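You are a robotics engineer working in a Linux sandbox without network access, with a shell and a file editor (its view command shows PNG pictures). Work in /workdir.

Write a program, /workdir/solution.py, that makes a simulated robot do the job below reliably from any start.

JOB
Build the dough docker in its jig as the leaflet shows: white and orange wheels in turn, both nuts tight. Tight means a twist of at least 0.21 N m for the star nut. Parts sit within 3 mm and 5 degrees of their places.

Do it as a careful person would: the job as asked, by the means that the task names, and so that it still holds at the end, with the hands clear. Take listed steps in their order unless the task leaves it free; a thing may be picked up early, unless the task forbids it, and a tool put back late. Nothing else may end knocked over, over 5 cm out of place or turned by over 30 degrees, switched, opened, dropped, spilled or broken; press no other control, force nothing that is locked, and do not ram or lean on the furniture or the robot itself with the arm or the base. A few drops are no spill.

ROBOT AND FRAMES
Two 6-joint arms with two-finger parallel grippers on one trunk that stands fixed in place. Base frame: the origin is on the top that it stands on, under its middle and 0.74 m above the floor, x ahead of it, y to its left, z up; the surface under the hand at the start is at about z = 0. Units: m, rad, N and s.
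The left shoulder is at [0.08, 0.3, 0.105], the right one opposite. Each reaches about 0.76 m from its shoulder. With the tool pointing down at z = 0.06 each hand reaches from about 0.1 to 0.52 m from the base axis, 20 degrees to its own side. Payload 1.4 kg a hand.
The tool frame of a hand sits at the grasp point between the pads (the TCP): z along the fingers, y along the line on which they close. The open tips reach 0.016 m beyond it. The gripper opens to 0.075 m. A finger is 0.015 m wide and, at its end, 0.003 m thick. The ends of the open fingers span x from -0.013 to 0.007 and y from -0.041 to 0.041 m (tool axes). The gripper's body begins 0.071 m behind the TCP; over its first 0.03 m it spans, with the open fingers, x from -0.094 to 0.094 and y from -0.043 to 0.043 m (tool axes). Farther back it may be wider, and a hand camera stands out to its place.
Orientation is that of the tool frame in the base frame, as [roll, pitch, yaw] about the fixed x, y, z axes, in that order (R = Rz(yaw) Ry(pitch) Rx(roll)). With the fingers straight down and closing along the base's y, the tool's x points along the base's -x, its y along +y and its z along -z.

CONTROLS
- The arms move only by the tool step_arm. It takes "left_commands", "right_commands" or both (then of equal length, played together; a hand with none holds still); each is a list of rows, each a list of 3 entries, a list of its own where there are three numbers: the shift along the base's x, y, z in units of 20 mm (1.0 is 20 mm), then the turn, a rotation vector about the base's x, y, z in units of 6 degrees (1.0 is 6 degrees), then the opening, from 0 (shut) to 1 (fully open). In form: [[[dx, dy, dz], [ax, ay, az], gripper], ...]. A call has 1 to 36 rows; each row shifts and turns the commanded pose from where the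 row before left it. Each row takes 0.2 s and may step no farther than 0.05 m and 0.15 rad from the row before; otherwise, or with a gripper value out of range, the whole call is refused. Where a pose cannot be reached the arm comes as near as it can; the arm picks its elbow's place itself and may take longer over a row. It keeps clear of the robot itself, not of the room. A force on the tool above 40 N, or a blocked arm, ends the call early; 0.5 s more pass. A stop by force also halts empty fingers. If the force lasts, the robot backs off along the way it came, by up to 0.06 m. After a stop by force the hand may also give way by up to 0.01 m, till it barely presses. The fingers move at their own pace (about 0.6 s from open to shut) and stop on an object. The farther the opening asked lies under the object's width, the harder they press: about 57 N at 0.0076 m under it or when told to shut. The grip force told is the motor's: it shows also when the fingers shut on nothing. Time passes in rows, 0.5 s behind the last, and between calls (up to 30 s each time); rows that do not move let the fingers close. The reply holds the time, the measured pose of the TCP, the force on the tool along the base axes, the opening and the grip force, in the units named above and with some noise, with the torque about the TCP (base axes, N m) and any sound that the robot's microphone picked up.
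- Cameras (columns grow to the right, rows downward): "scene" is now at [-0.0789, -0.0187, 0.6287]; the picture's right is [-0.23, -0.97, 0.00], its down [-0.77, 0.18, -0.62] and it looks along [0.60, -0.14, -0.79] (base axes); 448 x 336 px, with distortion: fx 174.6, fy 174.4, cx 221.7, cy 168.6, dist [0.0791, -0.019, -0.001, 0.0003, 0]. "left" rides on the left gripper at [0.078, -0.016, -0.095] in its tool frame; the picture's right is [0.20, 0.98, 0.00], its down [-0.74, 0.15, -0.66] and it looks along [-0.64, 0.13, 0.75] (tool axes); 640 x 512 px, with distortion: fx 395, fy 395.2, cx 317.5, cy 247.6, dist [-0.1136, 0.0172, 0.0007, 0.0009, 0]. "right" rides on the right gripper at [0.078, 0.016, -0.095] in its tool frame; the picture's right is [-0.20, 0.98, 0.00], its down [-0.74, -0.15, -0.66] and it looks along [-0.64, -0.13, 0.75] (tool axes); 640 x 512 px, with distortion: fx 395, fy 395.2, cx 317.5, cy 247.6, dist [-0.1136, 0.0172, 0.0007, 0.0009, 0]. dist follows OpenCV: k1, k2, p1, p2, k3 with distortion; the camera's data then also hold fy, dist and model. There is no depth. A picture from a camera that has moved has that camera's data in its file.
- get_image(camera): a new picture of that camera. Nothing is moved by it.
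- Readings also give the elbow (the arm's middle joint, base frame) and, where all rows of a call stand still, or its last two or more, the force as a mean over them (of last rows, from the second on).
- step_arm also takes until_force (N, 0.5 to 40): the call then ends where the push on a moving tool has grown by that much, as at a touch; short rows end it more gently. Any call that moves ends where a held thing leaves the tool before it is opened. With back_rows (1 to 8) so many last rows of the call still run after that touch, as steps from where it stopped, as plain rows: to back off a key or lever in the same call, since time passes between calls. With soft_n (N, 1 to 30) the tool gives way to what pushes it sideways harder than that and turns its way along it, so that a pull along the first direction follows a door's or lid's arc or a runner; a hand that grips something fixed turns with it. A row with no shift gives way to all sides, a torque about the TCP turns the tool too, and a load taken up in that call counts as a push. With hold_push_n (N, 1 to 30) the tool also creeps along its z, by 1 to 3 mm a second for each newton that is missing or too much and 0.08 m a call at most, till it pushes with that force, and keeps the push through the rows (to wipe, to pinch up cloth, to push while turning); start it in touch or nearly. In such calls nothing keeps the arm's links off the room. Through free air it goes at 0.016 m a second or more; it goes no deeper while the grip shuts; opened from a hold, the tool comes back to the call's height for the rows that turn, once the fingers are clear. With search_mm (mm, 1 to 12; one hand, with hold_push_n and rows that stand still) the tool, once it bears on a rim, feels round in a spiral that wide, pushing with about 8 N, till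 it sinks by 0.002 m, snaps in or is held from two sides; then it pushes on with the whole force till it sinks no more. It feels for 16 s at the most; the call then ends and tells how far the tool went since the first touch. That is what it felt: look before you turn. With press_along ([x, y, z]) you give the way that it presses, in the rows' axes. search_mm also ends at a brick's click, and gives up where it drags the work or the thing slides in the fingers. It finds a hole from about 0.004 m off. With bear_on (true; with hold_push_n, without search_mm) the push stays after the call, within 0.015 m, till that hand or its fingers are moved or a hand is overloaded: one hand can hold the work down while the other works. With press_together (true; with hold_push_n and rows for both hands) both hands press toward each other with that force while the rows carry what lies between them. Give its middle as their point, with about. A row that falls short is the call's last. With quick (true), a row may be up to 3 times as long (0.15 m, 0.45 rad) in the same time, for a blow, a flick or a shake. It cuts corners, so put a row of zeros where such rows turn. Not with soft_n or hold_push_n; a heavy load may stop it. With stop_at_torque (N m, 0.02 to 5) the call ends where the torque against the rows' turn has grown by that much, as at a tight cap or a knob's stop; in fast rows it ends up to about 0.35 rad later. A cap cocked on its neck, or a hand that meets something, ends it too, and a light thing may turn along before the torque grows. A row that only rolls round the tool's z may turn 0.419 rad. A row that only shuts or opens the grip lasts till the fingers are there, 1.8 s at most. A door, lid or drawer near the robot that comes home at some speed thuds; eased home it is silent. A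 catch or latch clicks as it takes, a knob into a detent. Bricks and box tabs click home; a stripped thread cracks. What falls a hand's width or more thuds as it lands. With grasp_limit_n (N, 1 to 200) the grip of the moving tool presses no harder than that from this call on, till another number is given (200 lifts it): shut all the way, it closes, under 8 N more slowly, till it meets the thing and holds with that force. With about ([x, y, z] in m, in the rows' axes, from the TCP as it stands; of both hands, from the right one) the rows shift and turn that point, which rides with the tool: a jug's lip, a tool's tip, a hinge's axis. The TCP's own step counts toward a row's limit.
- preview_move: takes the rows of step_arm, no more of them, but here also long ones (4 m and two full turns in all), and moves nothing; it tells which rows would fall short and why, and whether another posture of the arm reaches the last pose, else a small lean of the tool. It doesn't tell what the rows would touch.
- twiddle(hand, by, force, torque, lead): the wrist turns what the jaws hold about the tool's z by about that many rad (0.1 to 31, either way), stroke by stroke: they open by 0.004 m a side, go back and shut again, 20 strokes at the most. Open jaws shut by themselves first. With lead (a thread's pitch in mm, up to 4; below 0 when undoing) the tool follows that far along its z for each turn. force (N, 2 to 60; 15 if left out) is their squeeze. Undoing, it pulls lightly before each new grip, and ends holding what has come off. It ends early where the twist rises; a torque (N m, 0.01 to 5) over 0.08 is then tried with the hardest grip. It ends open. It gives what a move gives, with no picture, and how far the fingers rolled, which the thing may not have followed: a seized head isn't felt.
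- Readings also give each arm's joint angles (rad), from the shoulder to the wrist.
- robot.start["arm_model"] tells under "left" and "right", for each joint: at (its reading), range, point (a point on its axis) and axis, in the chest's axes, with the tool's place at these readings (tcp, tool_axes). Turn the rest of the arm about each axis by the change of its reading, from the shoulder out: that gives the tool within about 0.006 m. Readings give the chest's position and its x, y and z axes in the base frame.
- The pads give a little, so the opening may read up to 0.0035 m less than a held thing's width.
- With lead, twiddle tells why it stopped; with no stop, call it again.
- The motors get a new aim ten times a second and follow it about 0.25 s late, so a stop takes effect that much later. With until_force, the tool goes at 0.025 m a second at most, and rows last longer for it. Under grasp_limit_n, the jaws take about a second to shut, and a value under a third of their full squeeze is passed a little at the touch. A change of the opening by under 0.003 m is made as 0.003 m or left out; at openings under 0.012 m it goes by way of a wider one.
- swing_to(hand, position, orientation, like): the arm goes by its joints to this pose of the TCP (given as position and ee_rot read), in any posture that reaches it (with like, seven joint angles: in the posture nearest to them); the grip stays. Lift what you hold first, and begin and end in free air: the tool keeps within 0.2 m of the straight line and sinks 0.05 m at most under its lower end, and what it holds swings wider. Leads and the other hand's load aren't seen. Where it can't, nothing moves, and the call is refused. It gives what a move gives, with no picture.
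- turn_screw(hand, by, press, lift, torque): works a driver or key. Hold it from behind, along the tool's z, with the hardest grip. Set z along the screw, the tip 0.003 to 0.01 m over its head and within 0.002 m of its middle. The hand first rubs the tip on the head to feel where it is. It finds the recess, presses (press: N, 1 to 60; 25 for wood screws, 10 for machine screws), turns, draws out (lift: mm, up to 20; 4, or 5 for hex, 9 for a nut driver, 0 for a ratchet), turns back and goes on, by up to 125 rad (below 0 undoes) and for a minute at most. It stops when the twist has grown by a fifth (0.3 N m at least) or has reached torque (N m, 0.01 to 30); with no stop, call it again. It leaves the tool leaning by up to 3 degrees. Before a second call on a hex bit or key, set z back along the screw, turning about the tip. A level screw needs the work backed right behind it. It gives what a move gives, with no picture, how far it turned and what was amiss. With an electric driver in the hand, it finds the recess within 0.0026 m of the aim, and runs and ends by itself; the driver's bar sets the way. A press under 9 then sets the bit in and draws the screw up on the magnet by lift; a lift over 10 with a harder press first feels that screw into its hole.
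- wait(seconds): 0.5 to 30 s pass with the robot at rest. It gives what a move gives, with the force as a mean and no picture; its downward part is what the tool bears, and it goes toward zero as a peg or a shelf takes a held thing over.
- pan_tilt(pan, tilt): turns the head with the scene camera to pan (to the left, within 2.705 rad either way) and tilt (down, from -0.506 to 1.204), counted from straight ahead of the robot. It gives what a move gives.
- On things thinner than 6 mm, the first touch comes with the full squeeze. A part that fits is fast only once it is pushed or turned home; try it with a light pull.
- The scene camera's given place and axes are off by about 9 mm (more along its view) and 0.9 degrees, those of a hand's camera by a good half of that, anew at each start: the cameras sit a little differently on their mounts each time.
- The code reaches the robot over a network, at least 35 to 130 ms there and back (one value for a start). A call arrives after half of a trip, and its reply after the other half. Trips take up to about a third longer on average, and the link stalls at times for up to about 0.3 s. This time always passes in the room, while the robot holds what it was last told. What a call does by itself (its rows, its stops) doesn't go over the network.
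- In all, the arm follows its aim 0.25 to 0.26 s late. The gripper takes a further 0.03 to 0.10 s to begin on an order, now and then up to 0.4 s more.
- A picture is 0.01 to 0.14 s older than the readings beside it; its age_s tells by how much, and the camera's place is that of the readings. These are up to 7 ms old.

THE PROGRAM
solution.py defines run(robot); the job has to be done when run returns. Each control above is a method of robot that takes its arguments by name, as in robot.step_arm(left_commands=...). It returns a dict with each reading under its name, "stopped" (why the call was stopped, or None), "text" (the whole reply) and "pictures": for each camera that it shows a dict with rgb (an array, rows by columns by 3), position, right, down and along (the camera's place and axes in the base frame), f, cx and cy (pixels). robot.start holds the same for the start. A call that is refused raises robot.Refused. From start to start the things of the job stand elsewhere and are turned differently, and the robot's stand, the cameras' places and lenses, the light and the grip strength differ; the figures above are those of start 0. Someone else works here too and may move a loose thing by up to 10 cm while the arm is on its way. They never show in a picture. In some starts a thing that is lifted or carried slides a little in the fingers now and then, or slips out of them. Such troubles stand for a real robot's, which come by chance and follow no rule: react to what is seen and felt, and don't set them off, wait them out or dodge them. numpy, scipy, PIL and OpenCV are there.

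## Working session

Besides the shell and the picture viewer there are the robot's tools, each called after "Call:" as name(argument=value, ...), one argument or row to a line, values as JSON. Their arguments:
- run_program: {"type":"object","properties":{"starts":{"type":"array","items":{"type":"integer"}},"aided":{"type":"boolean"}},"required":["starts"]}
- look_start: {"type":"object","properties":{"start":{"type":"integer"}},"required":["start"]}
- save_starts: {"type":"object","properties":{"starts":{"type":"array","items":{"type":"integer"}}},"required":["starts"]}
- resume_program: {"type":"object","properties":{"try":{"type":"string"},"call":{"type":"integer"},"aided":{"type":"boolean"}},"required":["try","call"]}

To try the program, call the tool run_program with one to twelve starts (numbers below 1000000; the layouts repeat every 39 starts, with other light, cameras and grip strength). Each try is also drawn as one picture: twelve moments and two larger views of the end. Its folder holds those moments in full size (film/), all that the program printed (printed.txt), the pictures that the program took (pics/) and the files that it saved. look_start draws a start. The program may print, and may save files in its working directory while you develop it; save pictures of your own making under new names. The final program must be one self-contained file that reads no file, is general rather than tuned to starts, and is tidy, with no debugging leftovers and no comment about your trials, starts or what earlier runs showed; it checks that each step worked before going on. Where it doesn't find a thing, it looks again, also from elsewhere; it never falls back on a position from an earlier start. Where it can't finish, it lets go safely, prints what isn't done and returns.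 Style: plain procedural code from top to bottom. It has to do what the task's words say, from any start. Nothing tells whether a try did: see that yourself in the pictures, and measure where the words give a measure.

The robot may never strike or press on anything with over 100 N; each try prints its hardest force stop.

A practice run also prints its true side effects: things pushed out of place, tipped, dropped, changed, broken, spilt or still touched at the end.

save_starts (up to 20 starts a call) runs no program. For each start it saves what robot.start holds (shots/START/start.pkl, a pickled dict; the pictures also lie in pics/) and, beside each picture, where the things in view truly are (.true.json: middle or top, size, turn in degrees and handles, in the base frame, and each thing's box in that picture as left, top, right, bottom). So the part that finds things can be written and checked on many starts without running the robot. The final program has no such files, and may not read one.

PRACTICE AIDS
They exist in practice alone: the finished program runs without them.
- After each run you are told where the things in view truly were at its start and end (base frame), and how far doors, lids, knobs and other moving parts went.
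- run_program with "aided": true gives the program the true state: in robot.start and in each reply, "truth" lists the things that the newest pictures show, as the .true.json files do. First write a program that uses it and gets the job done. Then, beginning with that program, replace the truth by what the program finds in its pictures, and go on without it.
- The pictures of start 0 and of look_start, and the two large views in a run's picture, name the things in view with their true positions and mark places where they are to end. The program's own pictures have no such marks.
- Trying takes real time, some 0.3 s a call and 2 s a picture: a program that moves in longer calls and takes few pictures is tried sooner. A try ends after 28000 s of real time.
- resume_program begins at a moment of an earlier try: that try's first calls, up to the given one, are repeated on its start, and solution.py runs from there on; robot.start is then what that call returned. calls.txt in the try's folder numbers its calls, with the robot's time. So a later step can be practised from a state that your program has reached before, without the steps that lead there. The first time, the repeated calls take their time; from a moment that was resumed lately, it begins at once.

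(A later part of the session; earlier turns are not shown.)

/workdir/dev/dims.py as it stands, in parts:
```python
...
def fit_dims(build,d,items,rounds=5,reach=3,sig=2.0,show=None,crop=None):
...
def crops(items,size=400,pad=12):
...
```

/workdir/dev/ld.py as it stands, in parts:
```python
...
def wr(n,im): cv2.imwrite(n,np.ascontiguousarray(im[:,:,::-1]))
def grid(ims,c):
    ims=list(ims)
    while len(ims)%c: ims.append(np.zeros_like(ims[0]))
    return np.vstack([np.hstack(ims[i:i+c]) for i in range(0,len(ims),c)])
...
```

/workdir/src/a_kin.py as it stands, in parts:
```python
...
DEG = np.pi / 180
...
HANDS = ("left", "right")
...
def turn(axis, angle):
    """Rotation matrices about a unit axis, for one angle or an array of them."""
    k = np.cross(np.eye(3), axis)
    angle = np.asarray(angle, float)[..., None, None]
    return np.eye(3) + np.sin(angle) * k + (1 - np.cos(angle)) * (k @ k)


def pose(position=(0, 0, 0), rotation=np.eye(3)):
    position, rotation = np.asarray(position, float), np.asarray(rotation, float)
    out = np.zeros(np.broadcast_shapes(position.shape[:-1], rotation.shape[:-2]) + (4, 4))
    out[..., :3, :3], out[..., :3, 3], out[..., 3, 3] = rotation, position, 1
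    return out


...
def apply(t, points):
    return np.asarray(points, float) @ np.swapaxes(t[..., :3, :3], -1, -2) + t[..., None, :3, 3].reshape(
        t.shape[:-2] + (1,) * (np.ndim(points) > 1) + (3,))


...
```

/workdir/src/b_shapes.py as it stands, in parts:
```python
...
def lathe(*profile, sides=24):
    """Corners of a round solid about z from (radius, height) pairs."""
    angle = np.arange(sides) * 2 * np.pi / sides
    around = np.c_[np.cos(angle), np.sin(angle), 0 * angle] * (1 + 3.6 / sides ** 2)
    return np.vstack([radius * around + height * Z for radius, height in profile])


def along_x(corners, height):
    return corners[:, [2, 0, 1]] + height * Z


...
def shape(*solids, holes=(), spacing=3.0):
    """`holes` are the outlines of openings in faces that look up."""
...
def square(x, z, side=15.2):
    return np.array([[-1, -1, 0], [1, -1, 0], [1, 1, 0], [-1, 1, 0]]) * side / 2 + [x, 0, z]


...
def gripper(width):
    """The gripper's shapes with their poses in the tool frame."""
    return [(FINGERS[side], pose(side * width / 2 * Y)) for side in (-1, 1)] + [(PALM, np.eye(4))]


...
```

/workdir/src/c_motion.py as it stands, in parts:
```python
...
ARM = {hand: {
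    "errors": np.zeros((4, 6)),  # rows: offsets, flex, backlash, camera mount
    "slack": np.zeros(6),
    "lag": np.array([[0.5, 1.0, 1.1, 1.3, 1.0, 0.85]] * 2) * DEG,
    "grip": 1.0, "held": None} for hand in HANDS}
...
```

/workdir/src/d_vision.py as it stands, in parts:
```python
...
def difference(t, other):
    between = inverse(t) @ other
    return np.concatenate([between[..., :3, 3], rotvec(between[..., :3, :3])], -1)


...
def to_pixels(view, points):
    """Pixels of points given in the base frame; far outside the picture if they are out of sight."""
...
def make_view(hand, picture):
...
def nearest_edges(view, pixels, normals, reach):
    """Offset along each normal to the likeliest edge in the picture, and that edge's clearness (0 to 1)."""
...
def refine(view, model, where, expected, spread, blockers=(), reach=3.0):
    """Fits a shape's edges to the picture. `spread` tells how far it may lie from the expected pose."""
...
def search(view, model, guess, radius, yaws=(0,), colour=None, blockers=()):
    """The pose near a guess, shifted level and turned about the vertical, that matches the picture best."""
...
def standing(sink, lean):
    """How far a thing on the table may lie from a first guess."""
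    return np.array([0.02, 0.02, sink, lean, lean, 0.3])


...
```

View /workdir/dev/m.png

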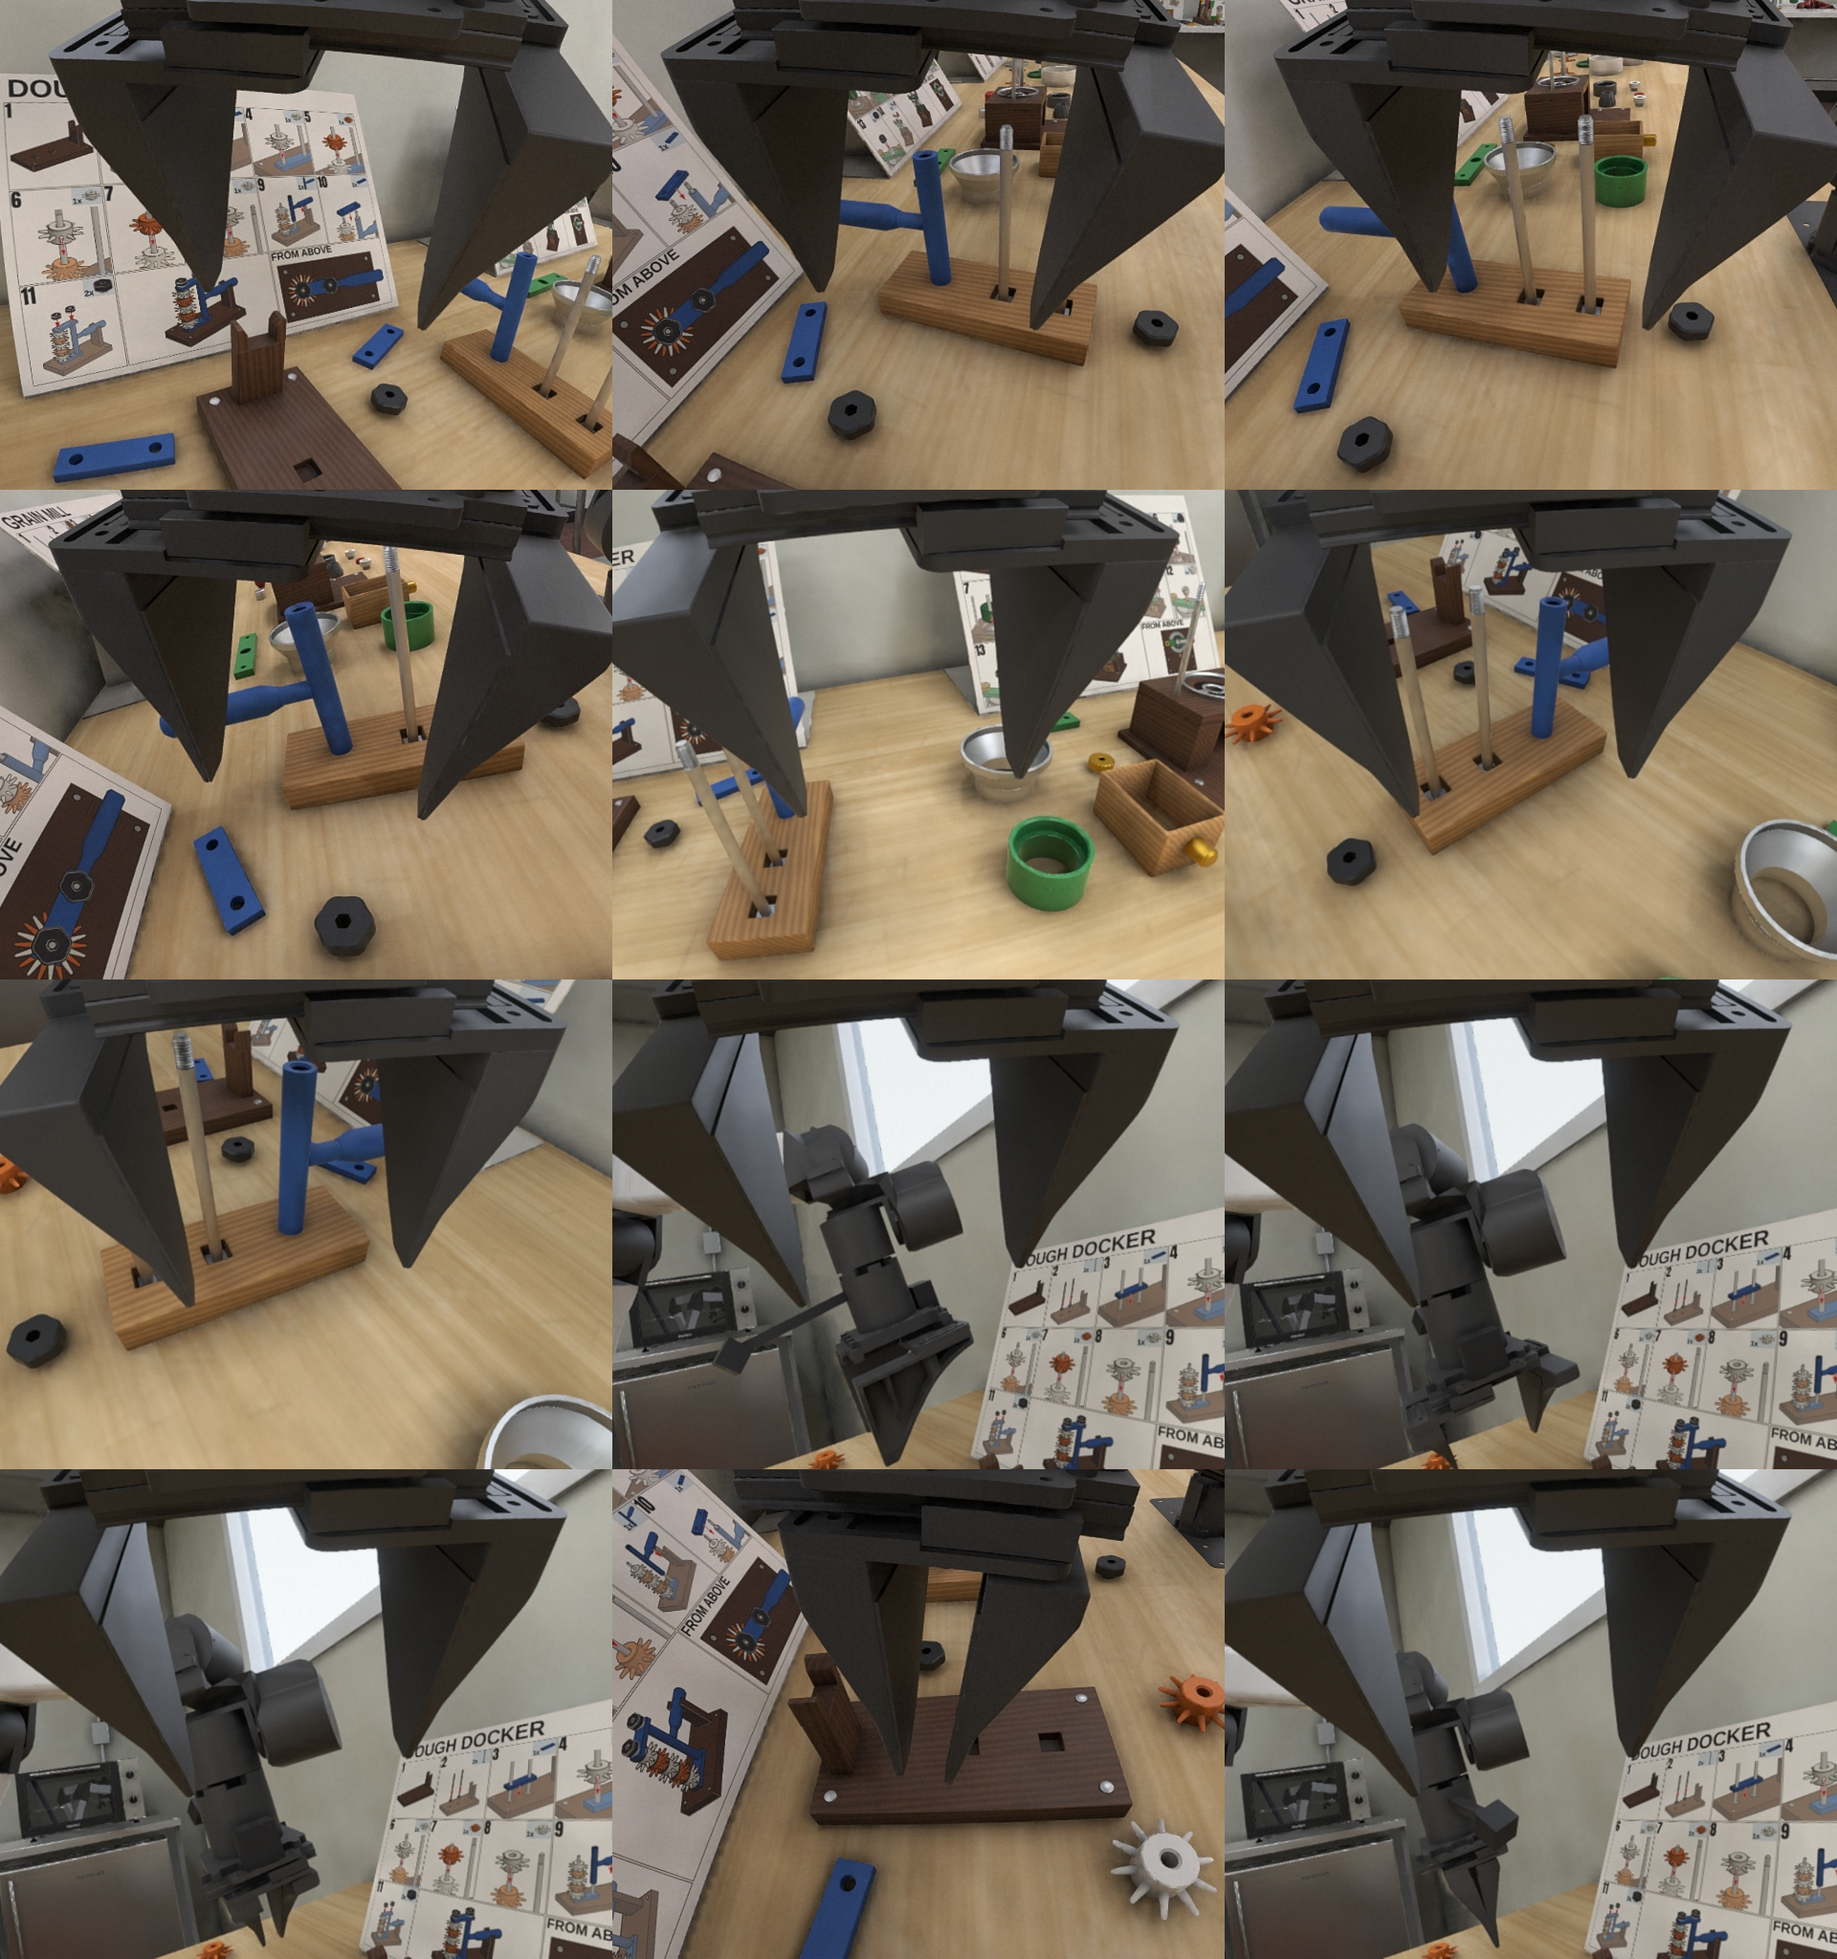

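```bash
cd /workdir && cat > dev/t12.py <<'E'
exec(open('dev/dims.py').read())
V,E,J=pickle.load(open('dev/old7b.pkl','rb'))
RP=pose([0.343,-0.199,0],turn(Z,-6*DEG))
def rack(L,W,H,p1,p2,ps): return shape(box((-L/2,L/2),(-W/2,W/2),(0,H)),holes=[square(x,H,ps) for x in(p1,p2)],spacing=4)
HP=RP@pose([0.041,0,0.022])
blk=[(SHAPES['handle'],HP)]+[(SHAPES['bolt'],RP@pose([x,0,0.008])) for x in(-0.06,-0.015)]
I=[]
m=rack(170,68,22,-60,-15,16)
for i in (24,25,26,27,28,29,30):
    w=search(V[i],m,RP,0.01,[0],'wood',blk)
    print(i,(w[:3,3]-RP[:3,3])*1000)
    I.append(dict(view=V[i],pose=w,spread=standing(0.002,0.005),block=blk))
fit_dims(rack,dict(L=170,W=68,H=22,p1=-60,p2=-15,ps=16),I,reach=5,rounds=7); ims=crops(I[1:4]+I[6:],480)
for k in I: print((k['pose'][:3,3]-RP[:3,3])*1000)
def handle(r,n,n1,g0,g,g1,g2,e,z,hr): return shape(lathe((r,0),(r,112)), along_x(lathe((n, 8), (n, n1+1), sides=16), z),along_x(lathe((n, n1), (g, g0), (g, g1), (e, g2), sides=16), z),holes=[lathe((hr, 112), sides=12)])
I2=[dict(view=k['view'],pose=search(k['view'],SHAPES['handle'],k['pose']@pose([0.041,0,0.022]),0.01,[-.05,0,.05],'blue'),spread=standing(0.002,0.03)) for k in I]
I2=[k for k in I2 if k['pose'] is not None]
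fit_dims(handle,dict(r=9,n=7,n1=29,g0=42,g=11,g1=117,g2=121,e=7,z=56,hr=4.8),I2,reach=5,rounds=7); ims+=crops(I2[1:4]+I2[-1:],480)
for k,r in zip(I2,I): print(difference(r['pose'],k['pose'])*[1000,1000,1000,57,57,57])
wr('dev/m.png',grid(ims,4))
E
python3 dev/t12.py
```

```text
24 [3.87 4.04 0.  ]
25 [ 2.35  4.27 -0.  ]
26 [2.2  3.56 0.  ]
27 [2.84 5.   0.  ]
28 [ 6.63  4.78 -0.  ]
29 [3.53 5.36 0.  ]
30 [2.64 5.65 0.  ]
7 score 0.80 {'L': '170.51±0.56', 'W': '68.00±0.28', 'H': '23.06±0.16', 'p1': '-60.24±0.22', 'p2': '-14.92±0.11', 'ps': '17.42±0.11'}
[ 3.35  3.56 -0.58]
[ 2.06  4.34 -0.27]
[1.4  3.79 0.33]
[ 1.7   3.95 -0.97]
[4.36 4.31 0.68]
[2.52 3.88 1.76]
[2.42 3.03 2.24]
7 score 0.87 {'r': '8.72±0.05', 'n': '6.35±0.07', 'n1': '29.50±0.25', 'g0': '41.81±0.54', 'g': '10.71±0.07', 'g1': '114.62±0.92', 'g2': '120.00±0.84', 'e': '7.34±0.78', 'z': '56.04±0.19', 'hr': '4.24±0.15'}
[40.3  -1.01 23.8  -0.68  1.2   0.52]
[39.44  0.67 24.92 -0.98  1.37  0.4 ]
[40.68 -0.94 23.55 -1.02  0.84  1.02]
[39.88  1.51 26.01 -1.77  1.61  0.24]
[42.74  1.29 21.84  0.07  0.4  -0.5 ]
[39.29 -0.48 25.23  0.04  1.54  0.02]
[39.37 -0.84 25.48  0.36  1.47 -0.12]
```

View /workdir/dev/m.png

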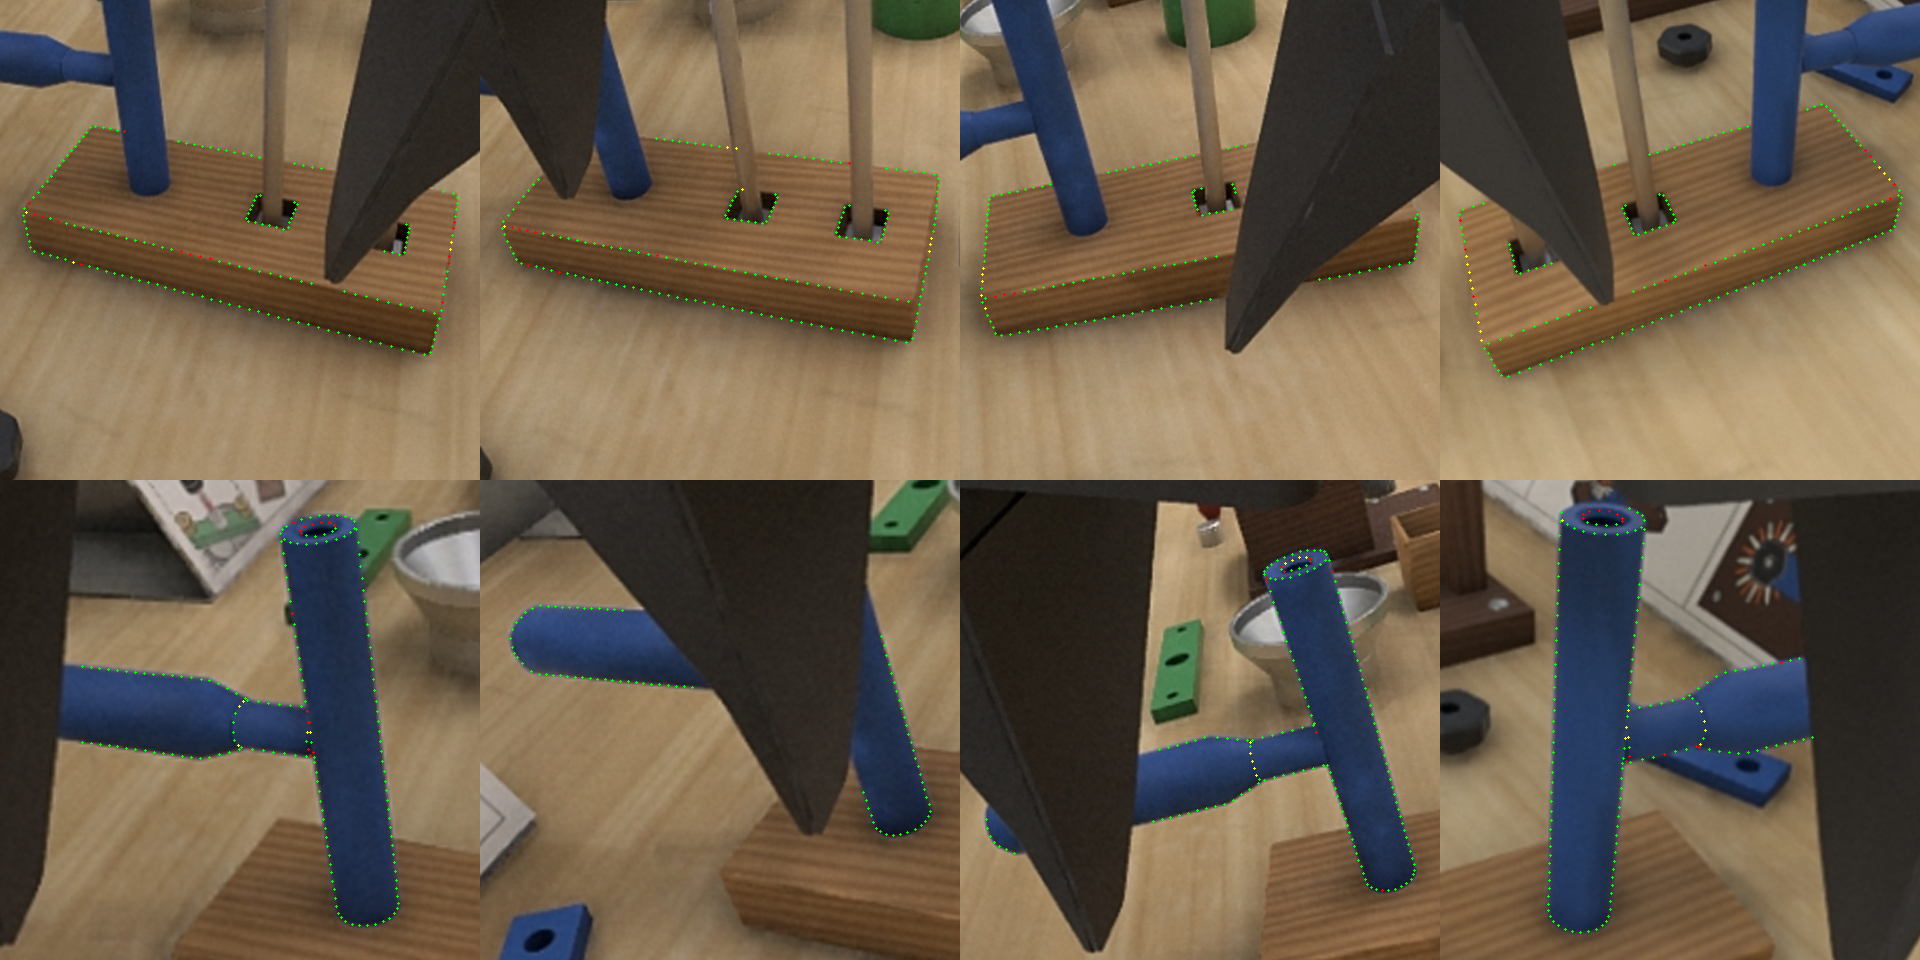

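```bash
cd /workdir && cat > dev/t13.py <<'E'
exec(open('dev/dims.py').read())
V,E,J=pickle.load(open('dev/old7b.pkl','rb'))
ims=[]
for i in (27,34,31):
    v=V[i]; s=2.5
    im=(255*(v['log']['pic']['rgb']/255.)**0.55).astype(np.uint8)
    im=cv2.resize(im,None,fx=s,fy=s,interpolation=cv2.INTER_CUBIC)
    for m,p in gripper(v['width'])[:2]:
        for u in to_pixels(v,apply(v['tool']@p,m['edges'][:,:3])): cv2.circle(im,tuple(((u+.5)*s-.5).round().astype(int)),1,(255,0,0),-1)
    ims.append(im[::-1,::-1][100:900])
wr('dev/m.png',np.vstack(ims))
print([ (v['hand'][0],round(v['width'],3)) for v in V])
E
python3 dev/t13.py
```

```text
[('l', 0.075), ('l', 0.075), ('l', 0.075), ('l', 0.075), ('l', 0.075), ('l', 0.075), ('l', 0.075), ('l', 0.075), ('l', 0.075), ('l', 0.075), ('l', 0.075), ('l', 0.075), ('l', 0.075), ('l', 0.075), ('l', 0.075), ('l', 0.075), ('l', 0.075), ('l', 0.075), ('l', 0.075), ('l', 0.075), ('l', 0.075), ('l', 0.075), ('l', 0.075), ('l', 0.075), ('l', 0.075), ('l', 0.075), ('l', 0.075), ('l', 0.075), ('r', 0.075), ('r', 0.075), ('r', 0.075), ('r', 0.075), ('r', 0.075), ('r', 0.075), ('l', 0.015), ('r', 0.075), ('l', 0.0)]
```

View /workdir/dev/m.png

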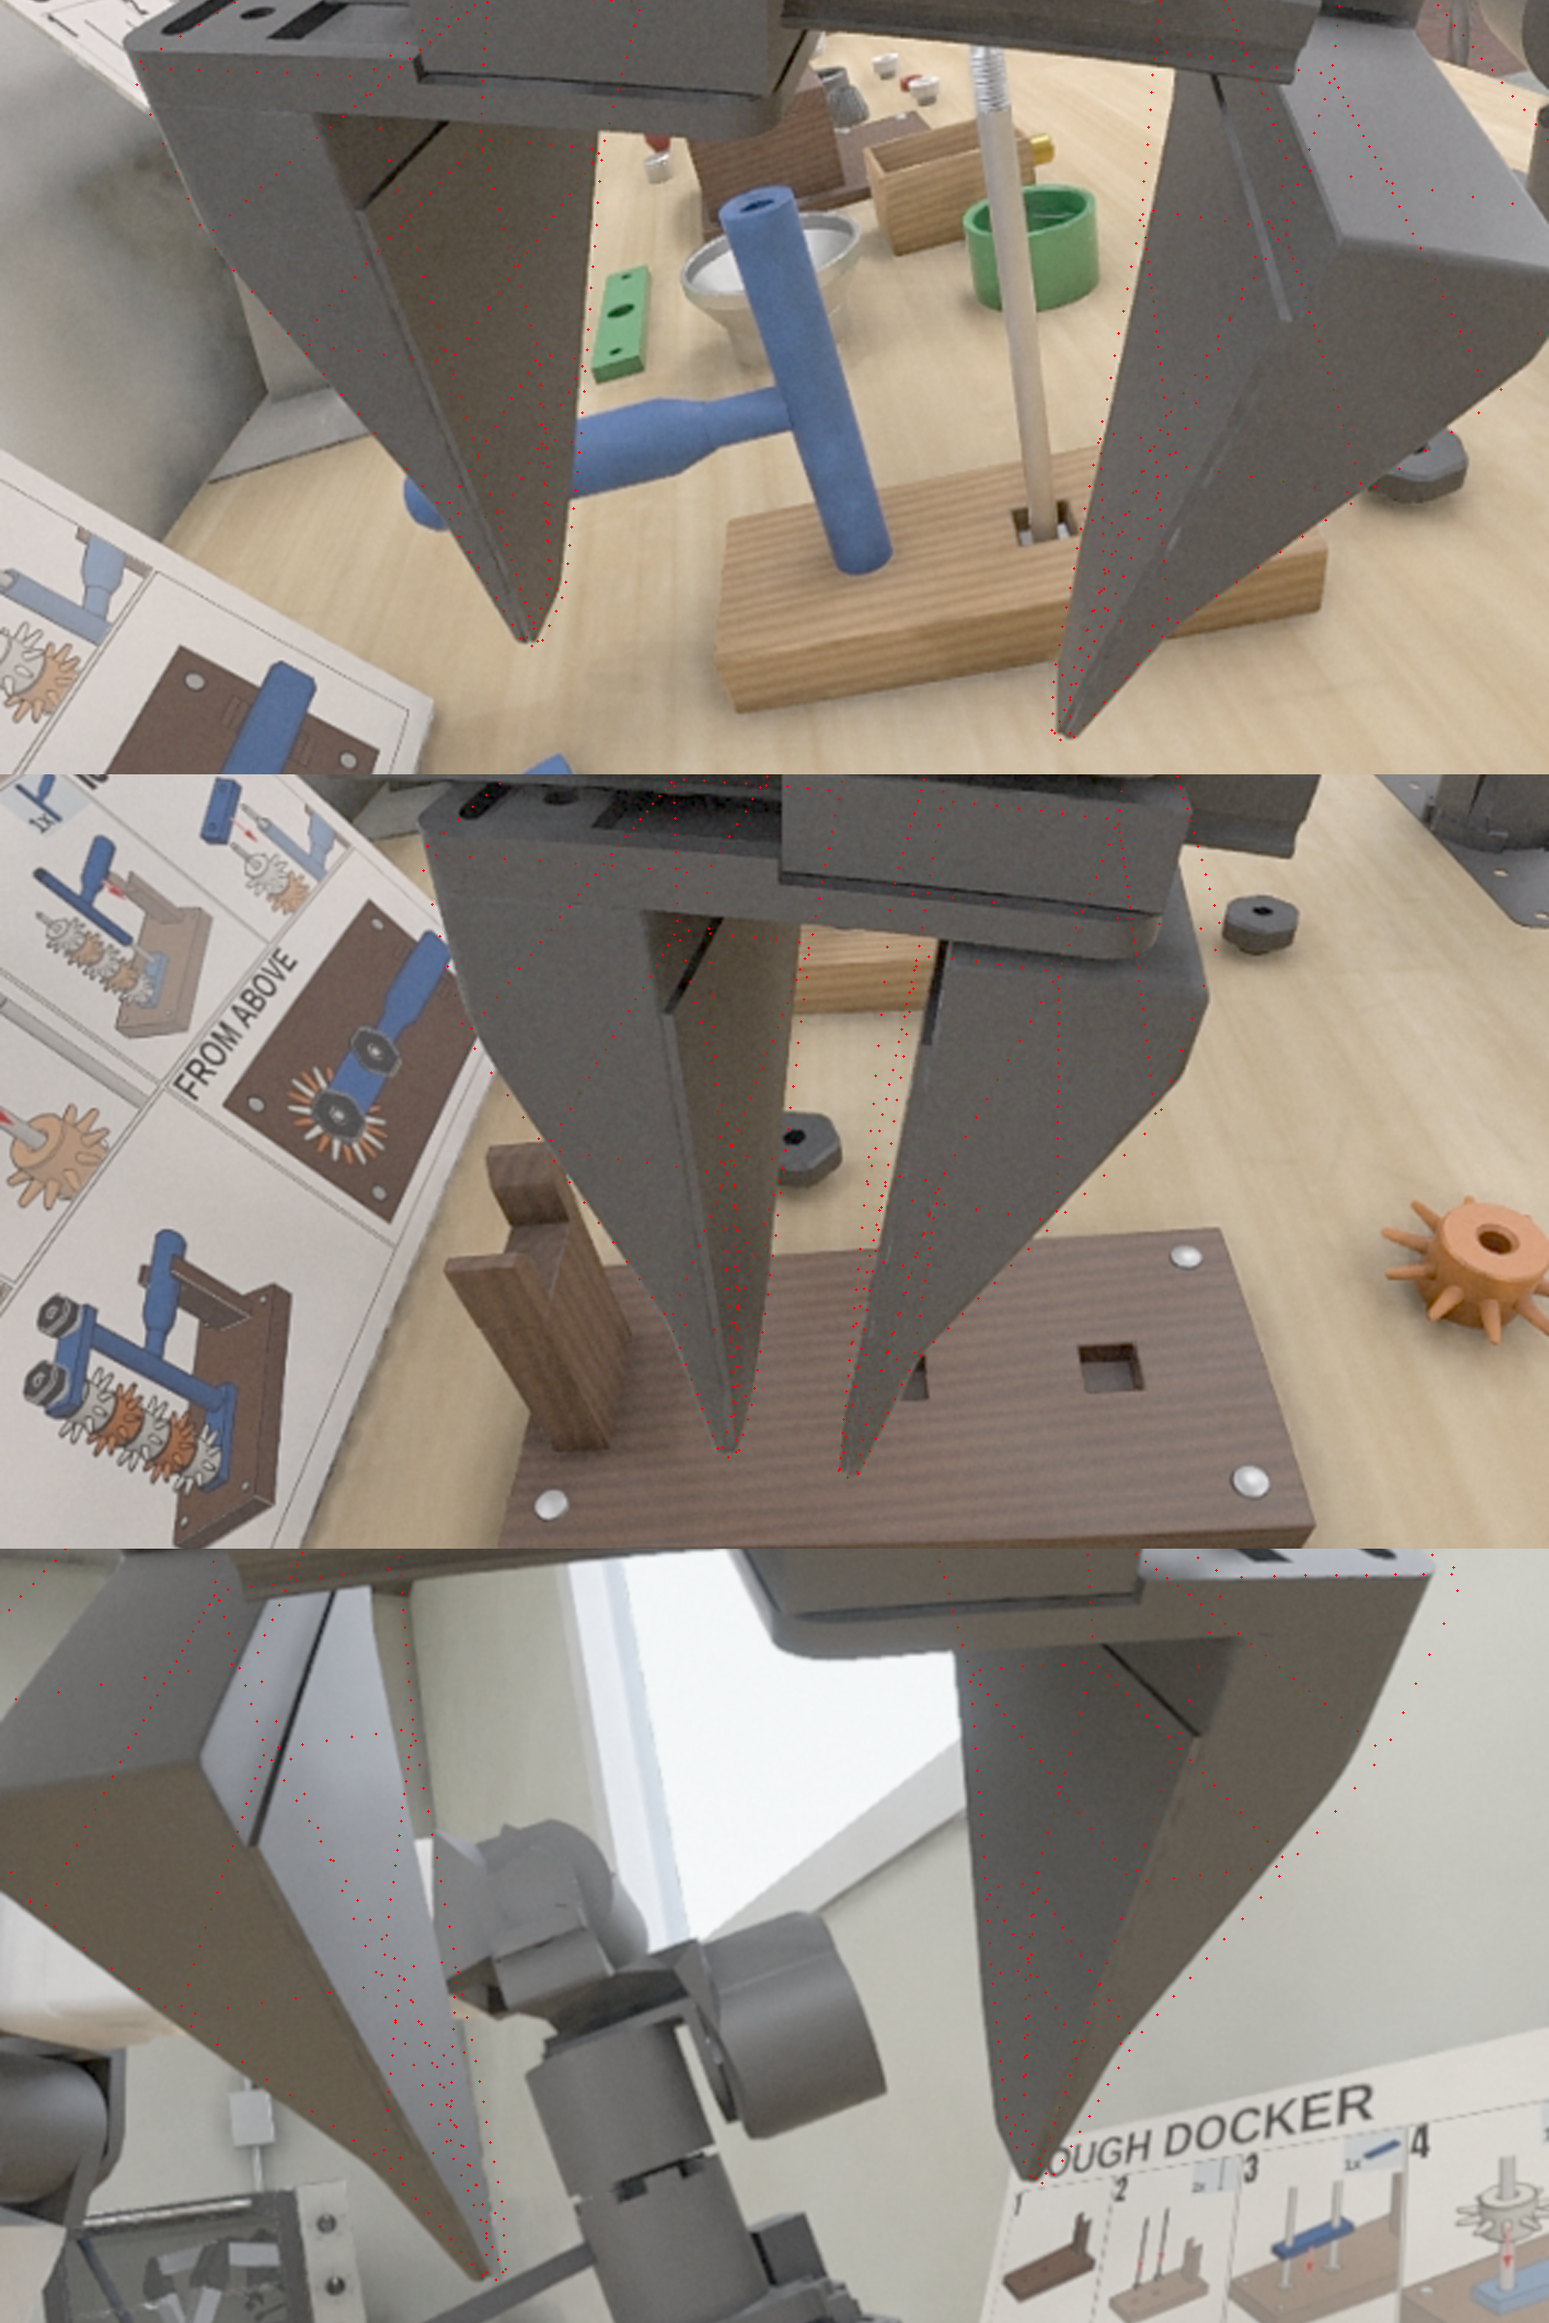

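```bash
cd /workdir && cat > dev/t14.py <<'E'
exec(open('dev/dims.py').read())
V,E,J=pickle.load(open('dev/old7b.pkl','rb'))
# both fingers as one shape
def two(w,n0,n1,n2,f0,fk,f1,f2,p0,p1,p2,t0,t1,t2,zk,z1,z2):
    out=[]
    for s in(-1,1):
        lev=lambda z,n,f,p,t:np.array([(n,s*(w/2+p),z),(n,s*(w/2+t),z),(f,s*(w/2+p),z),(f,s*(w/2+p+2.),z)])
        a,b,c=lev(16,n0,f0,p0,t0),lev(z1,n1,f1,p1,t1),lev(z2,n2,f2,p2,t2)
        out+= [np.vstack([a,b]),np.vstack([b,c])]
    m=shape(*out,spacing=2.5); e=m['edges']; e[:,12]=0; m['edges']=e[e[:,2]>(z2+3)/1000]; return m
gripper=lambda w:[]
items=[]
for s in range(0,39):
    st=pickle.load(open(f'shots/{s}/start.pkl','rb'))
    for h in HANDS:
        ARM[h].pop('table',None); ARM[h]['errors'][:]=0; ARM[h]['width']=st[h+'_width']; v=make_view(h,st['pictures'][h]); v['log']={'pic':st['pictures'][h]}
        items.append(dict(view=v,w=75.1,spread=np.array([.004]*3+[.01]*3),pose=v['tool']))
for i in (27,34,31,36,35,10): items.append(dict(view=V[i],w=V[i]['width']*1000,spread=np.array([.001]*3+[.003]*3),pose=V[i]['tool']))
d=dict(n0=6,n1=6,n2=6,f0=-6,fk=0,f1=-27,f2=-50,p0=0,p1=1,p2=2,t0=2.5,t1=7.5,t2=21,zk=0,z1=-12,z2=-42)
for I in items:
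    m=two(I['w'],**d); I['exp']=I['pose']; I['pose']=search(I['view'],m,I['pose'],0.012,[0],'black'); I['view'].pop('edge maps')
keys=list(d); x=np.array([d[k] for k in keys],float); x0=x.copy(); sig=3
for it in range(9):
    A=np.eye(len(x))/sig**2; b=(x0-x)/sig**2; sc=[]; cache={}
    for I in items:
        w=round(I['w'],1)
        if w not in cache: cache[w]=two(w,*x),[two(w,*(x+0.2*e)) for e in np.eye(len(x))]
        m,ms=cache[w]; v=I['view']; r=6 if it<3 else 3 if it<6 else 1.5
        f=refine(v,m,I['pose'],I['exp'],I['spread'],(),max(r,2)*1.5)
        I['pose']=f['pose']; I['fit']=f; px,n,miss,clear,e=f['debug']; sc.append(f['score']); miss,clear=nearest_edges(v,px,n,r); Jm=[]
        for mm in ms:
            D=np.linalg.norm(e[:,None,:3]-mm['edges'][None,:,:3],axis=2)+0.01*(1-np.abs(e[:,3:6]@mm['edges'][:,3:6].T)); j=D.argmin(1)
            dd=mm['edges'][j,:3]-e[:,:3]; dd-=e[:,3:6]*(dd*e[:,3:6]).sum(1)[:,None]; dd[np.linalg.norm(dd,axis=1)>0.0005]=0
            Jm.append(((to_pixels(v,apply(f['pose'],e[:,:3]+dd))-px)*n).sum(1)/0.2)
        Jm=np.c_[np.array(Jm).T,f['slopes']]; wt=clear/(1+(miss/r)**2)**2/0.5*(1 if I['spread'][0]<.002 else 0.1)
        H=Jm.T@(Jm*wt[:,None]); g=Jm.T@(wt*miss); k=len(x); Hp=np.linalg.inv(H[k:,k:]+np.diag(I['spread']**-2.)); g[k:]+=difference(f['pose'],I['exp'])/I['spread']**2
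        A+=H[:k,:k]-H[:k,k:]@Hp@H[k:,:k]; b+=g[:k]-H[:k,k:]@Hp@g[k:]
    x=x+np.clip(np.linalg.solve(A,b),-2,2)
print(np.percentile(sc,[0,10,50]),sc[-6:],{k:'%.2f±%.2f'%(a,s) for k,a,s in zip(keys,x,np.sqrt(np.diag(np.linalg.inv(A))))})
D=np.array([difference(I['exp'],I['pose']) for I in items])*[1000,1000,1000,57,57,57]
print(D[:-6:2].mean(0),D[1:-6:2].mean(0),D[:-6].std(0)); print(D[-6:])
wr('dev/m.png',grid(crops(items[-6:-2]+items[:2],620),3))
E
python3 dev/t14.py
```

```text
[0.31 0.62 0.7 ] [np.float32(0.70539975), np.float32(0.6846541), np.float32(0.6524383), np.float32(0.31357083), np.float32(0.67984486), np.float32(0.6948245)] {'n0': '5.51±0.31', 'n1': '3.86±0.33', 'n2': '4.10±0.38', 'f0': '-6.26±0.35', 'fk': '-3.43±2.51', 'f1': '-25.68±0.35', 'f2': '-57.50±1.64', 'p0': '0.20±0.06', 'p1': '0.72±0.05', 'p2': '3.42±0.17', 't0': '3.03±0.08', 't1': '8.03±0.10', 't2': '21.54±0.75', 'zk': '-3.43±2.51', 'z1': '-6.12±0.19', 'z2': '-39.51±1.78'}
[ 0.96 -0.09 -1.83  0.19  0.26  0.04] [ 0.32 -0.36 -0.3  -0.13  0.2   0.02] [3.83 3.47 4.69 0.25 0.2  0.2 ]
[[ 1.03  0.12 -1.65  0.09  0.   -0.13]
 [-0.9   0.3   0.1  -0.01  0.02  0.04]
 [-0.25  1.58  0.51 -0.02  0.04 -0.03]
 [-3.18  0.7  -1.99  0.02 -0.01 -0.  ]
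 [-0.31  1.54  0.65 -0.    0.03 -0.05]
 [ 1.    0.16 -1.58  0.08 -0.   -0.09]]
```

View /workdir/dev/m.png

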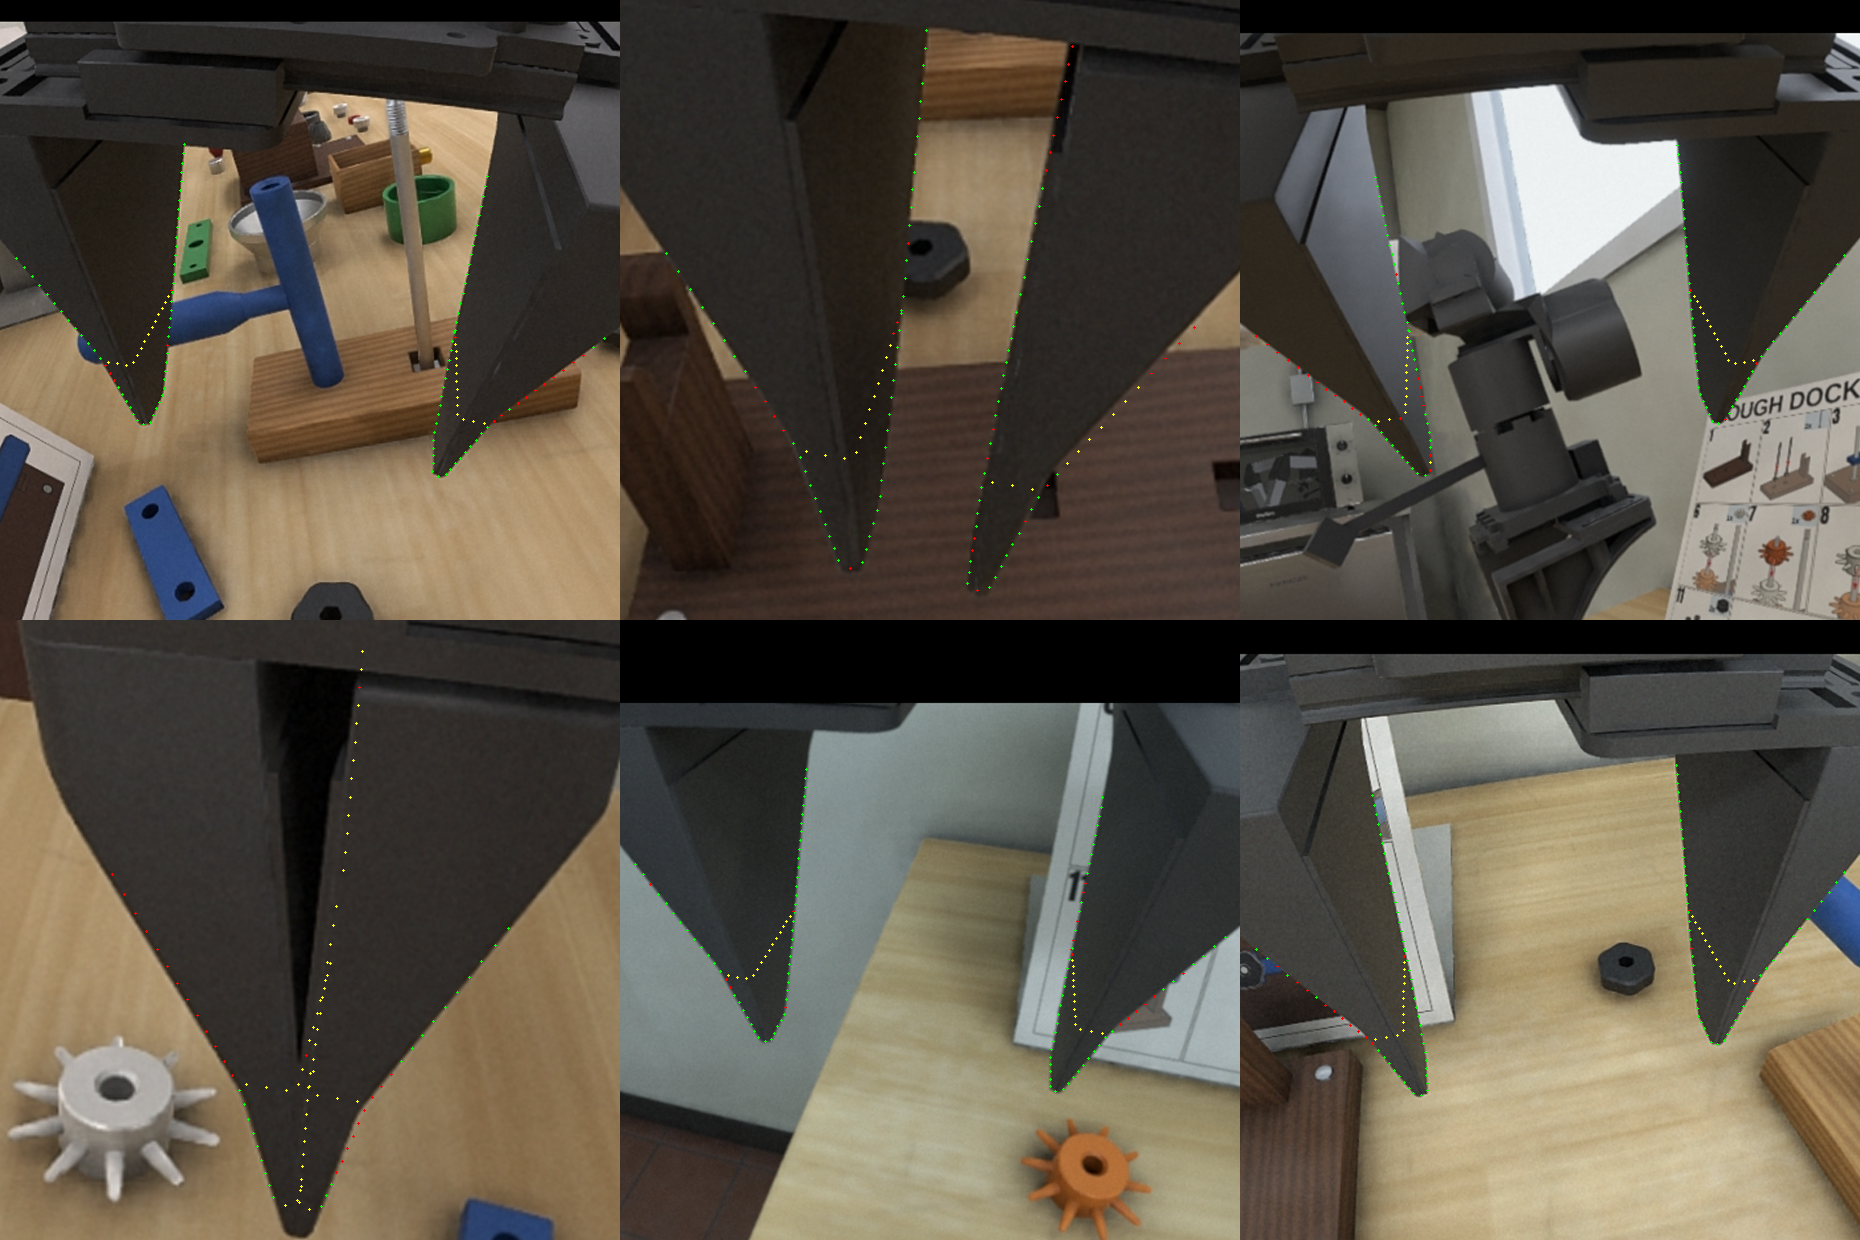

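```bash
cd /workdir && cat dev/tab.py; cat > dev/t15.py <<'E'
import json,glob,numpy as np,cv2
ours={'long bolt','side arm','pin wheel','docker handle','star nut','bolt rack'}
D={}
for s in range(39):
    T={}
    for f in glob.glob(f'shots/{s}/pics/*.true.json'):
        j=json.load(open(f)); j=j if isinstance(j,list) else j.get('things',j)
        for t in j:
            c=t.get('centre') or t.get('top'); T[(t['name'],tuple(c))]=t
    for (n,c),t in T.items():
        if n in ours or 'leaflet' in n: continue
        d=min((np.hypot(c[0]-c2[0],c[1]-c2[1]),n2,s,c[:2],c2[:2]) for (n2,c2) in T if n2 in ours and n2!='bolt rack')
        D.setdefault((n,tuple(t['size'])),[]).append(d)
for k,v in D.items():
    v.sort(); print(k,len(v),[(round(x[0],3),)+x[1:] for x in v[:2]])
E
python3 dev/t15.py
```

```text
import pickle, json, numpy as np, cv2, glob
for s in range(40):
    d=pickle.load(open(f'shots/{s}/start.pkl','rb'))
    th={}
    for f in glob.glob(f'shots/{s}/pics/*.true.json'):
        for t in json.load(open(f))['things']:
            th[(t['name'],tuple(t['centre']))]=t
    print('==',s,d.get('head pan, tilt'),np.round(d['left_position'],2),np.round(d['right_position'],2))
    names={}
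    for (n,c),t in th.items(): names.setdefault(n,[]).append(t)
    for n in sorted(names):
        if n in('long bolt','side arm','pin wheel','star nut','docker handle','bolt rack','dough docker leaflet') or 'jig' in n:
            print('  ',n,' '.join('(%.3f %.3f %d)'%(t['centre'][0],t['centre'][1],t['yaw']) for t in names[n]))
    print('   other',[n for n in names if n not in ('long bolt','side arm','pin wheel','star nut','docker handle','bolt rack','dough docker leaflet')][:0])
('burr housing', (0.06, 0.06, 0.038)) 15 [(np.float64(0.11), 'side arm', 11, (0.27, -0.4), (0.278, -0.29)), (np.float64(0.111), 'side arm', 24, (0.27, -0.4), (0.329, -0.306))]
('flour bin', (0.06, 0.1, 0.046)) 13 [(np.float64(0.23), 'side arm', 20, (0.276, -0.205), (0.352, 0.012)), (np.float64(0.234), 'long bolt', 0, (0.276, -0.605), (0.287, -0.371))]
('hopper', (0.088, 0.088, 0.046)) 30 [(np.float64(0.105), 'side arm', 23, (0.39, -0.115), (0.406, -0.011)), (np.float64(0.116), 'side arm', 30, (0.39, -0.415), (0.342, -0.309))]
('bridge', (0.128, 0.026, 0.01)) 31 [(np.float64(0.168), 'star nut', 7, (0.48, -0.185), (0.485, -0.017)), (np.float64(0.179), 'side arm', 5, (0.48, -0.185), (0.532, -0.014))]
('thumb nut', (0.026, 0.026, 0.014)) 31 [(np.float64(0.211), 'side arm', 23, (0.38, -0.22), (0.406, -0.011)), (np.float64(0.213), 'side arm', 13, (0.38, -0.12), (0.346, 0.09))]
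('ring burr', (0.051, 0.051, 0.024)) 7 [(np.float64(0.551), 'side arm', 13, (0.318, -0.46), (0.346, 0.09)), (np.float64(0.563), 'star nut', 25, (0.318, -0.46), (0.471, 0.082))]
('spindle', (0.018, 0.018, 0.134)) 4 [(np.float64(0.607), 'star nut', 25, (0.415, -0.522), (0.471, 0.082)), (np.float64(0.616), 'side arm', 13, (0.415, -0.522), (0.346, 0.09))]
```

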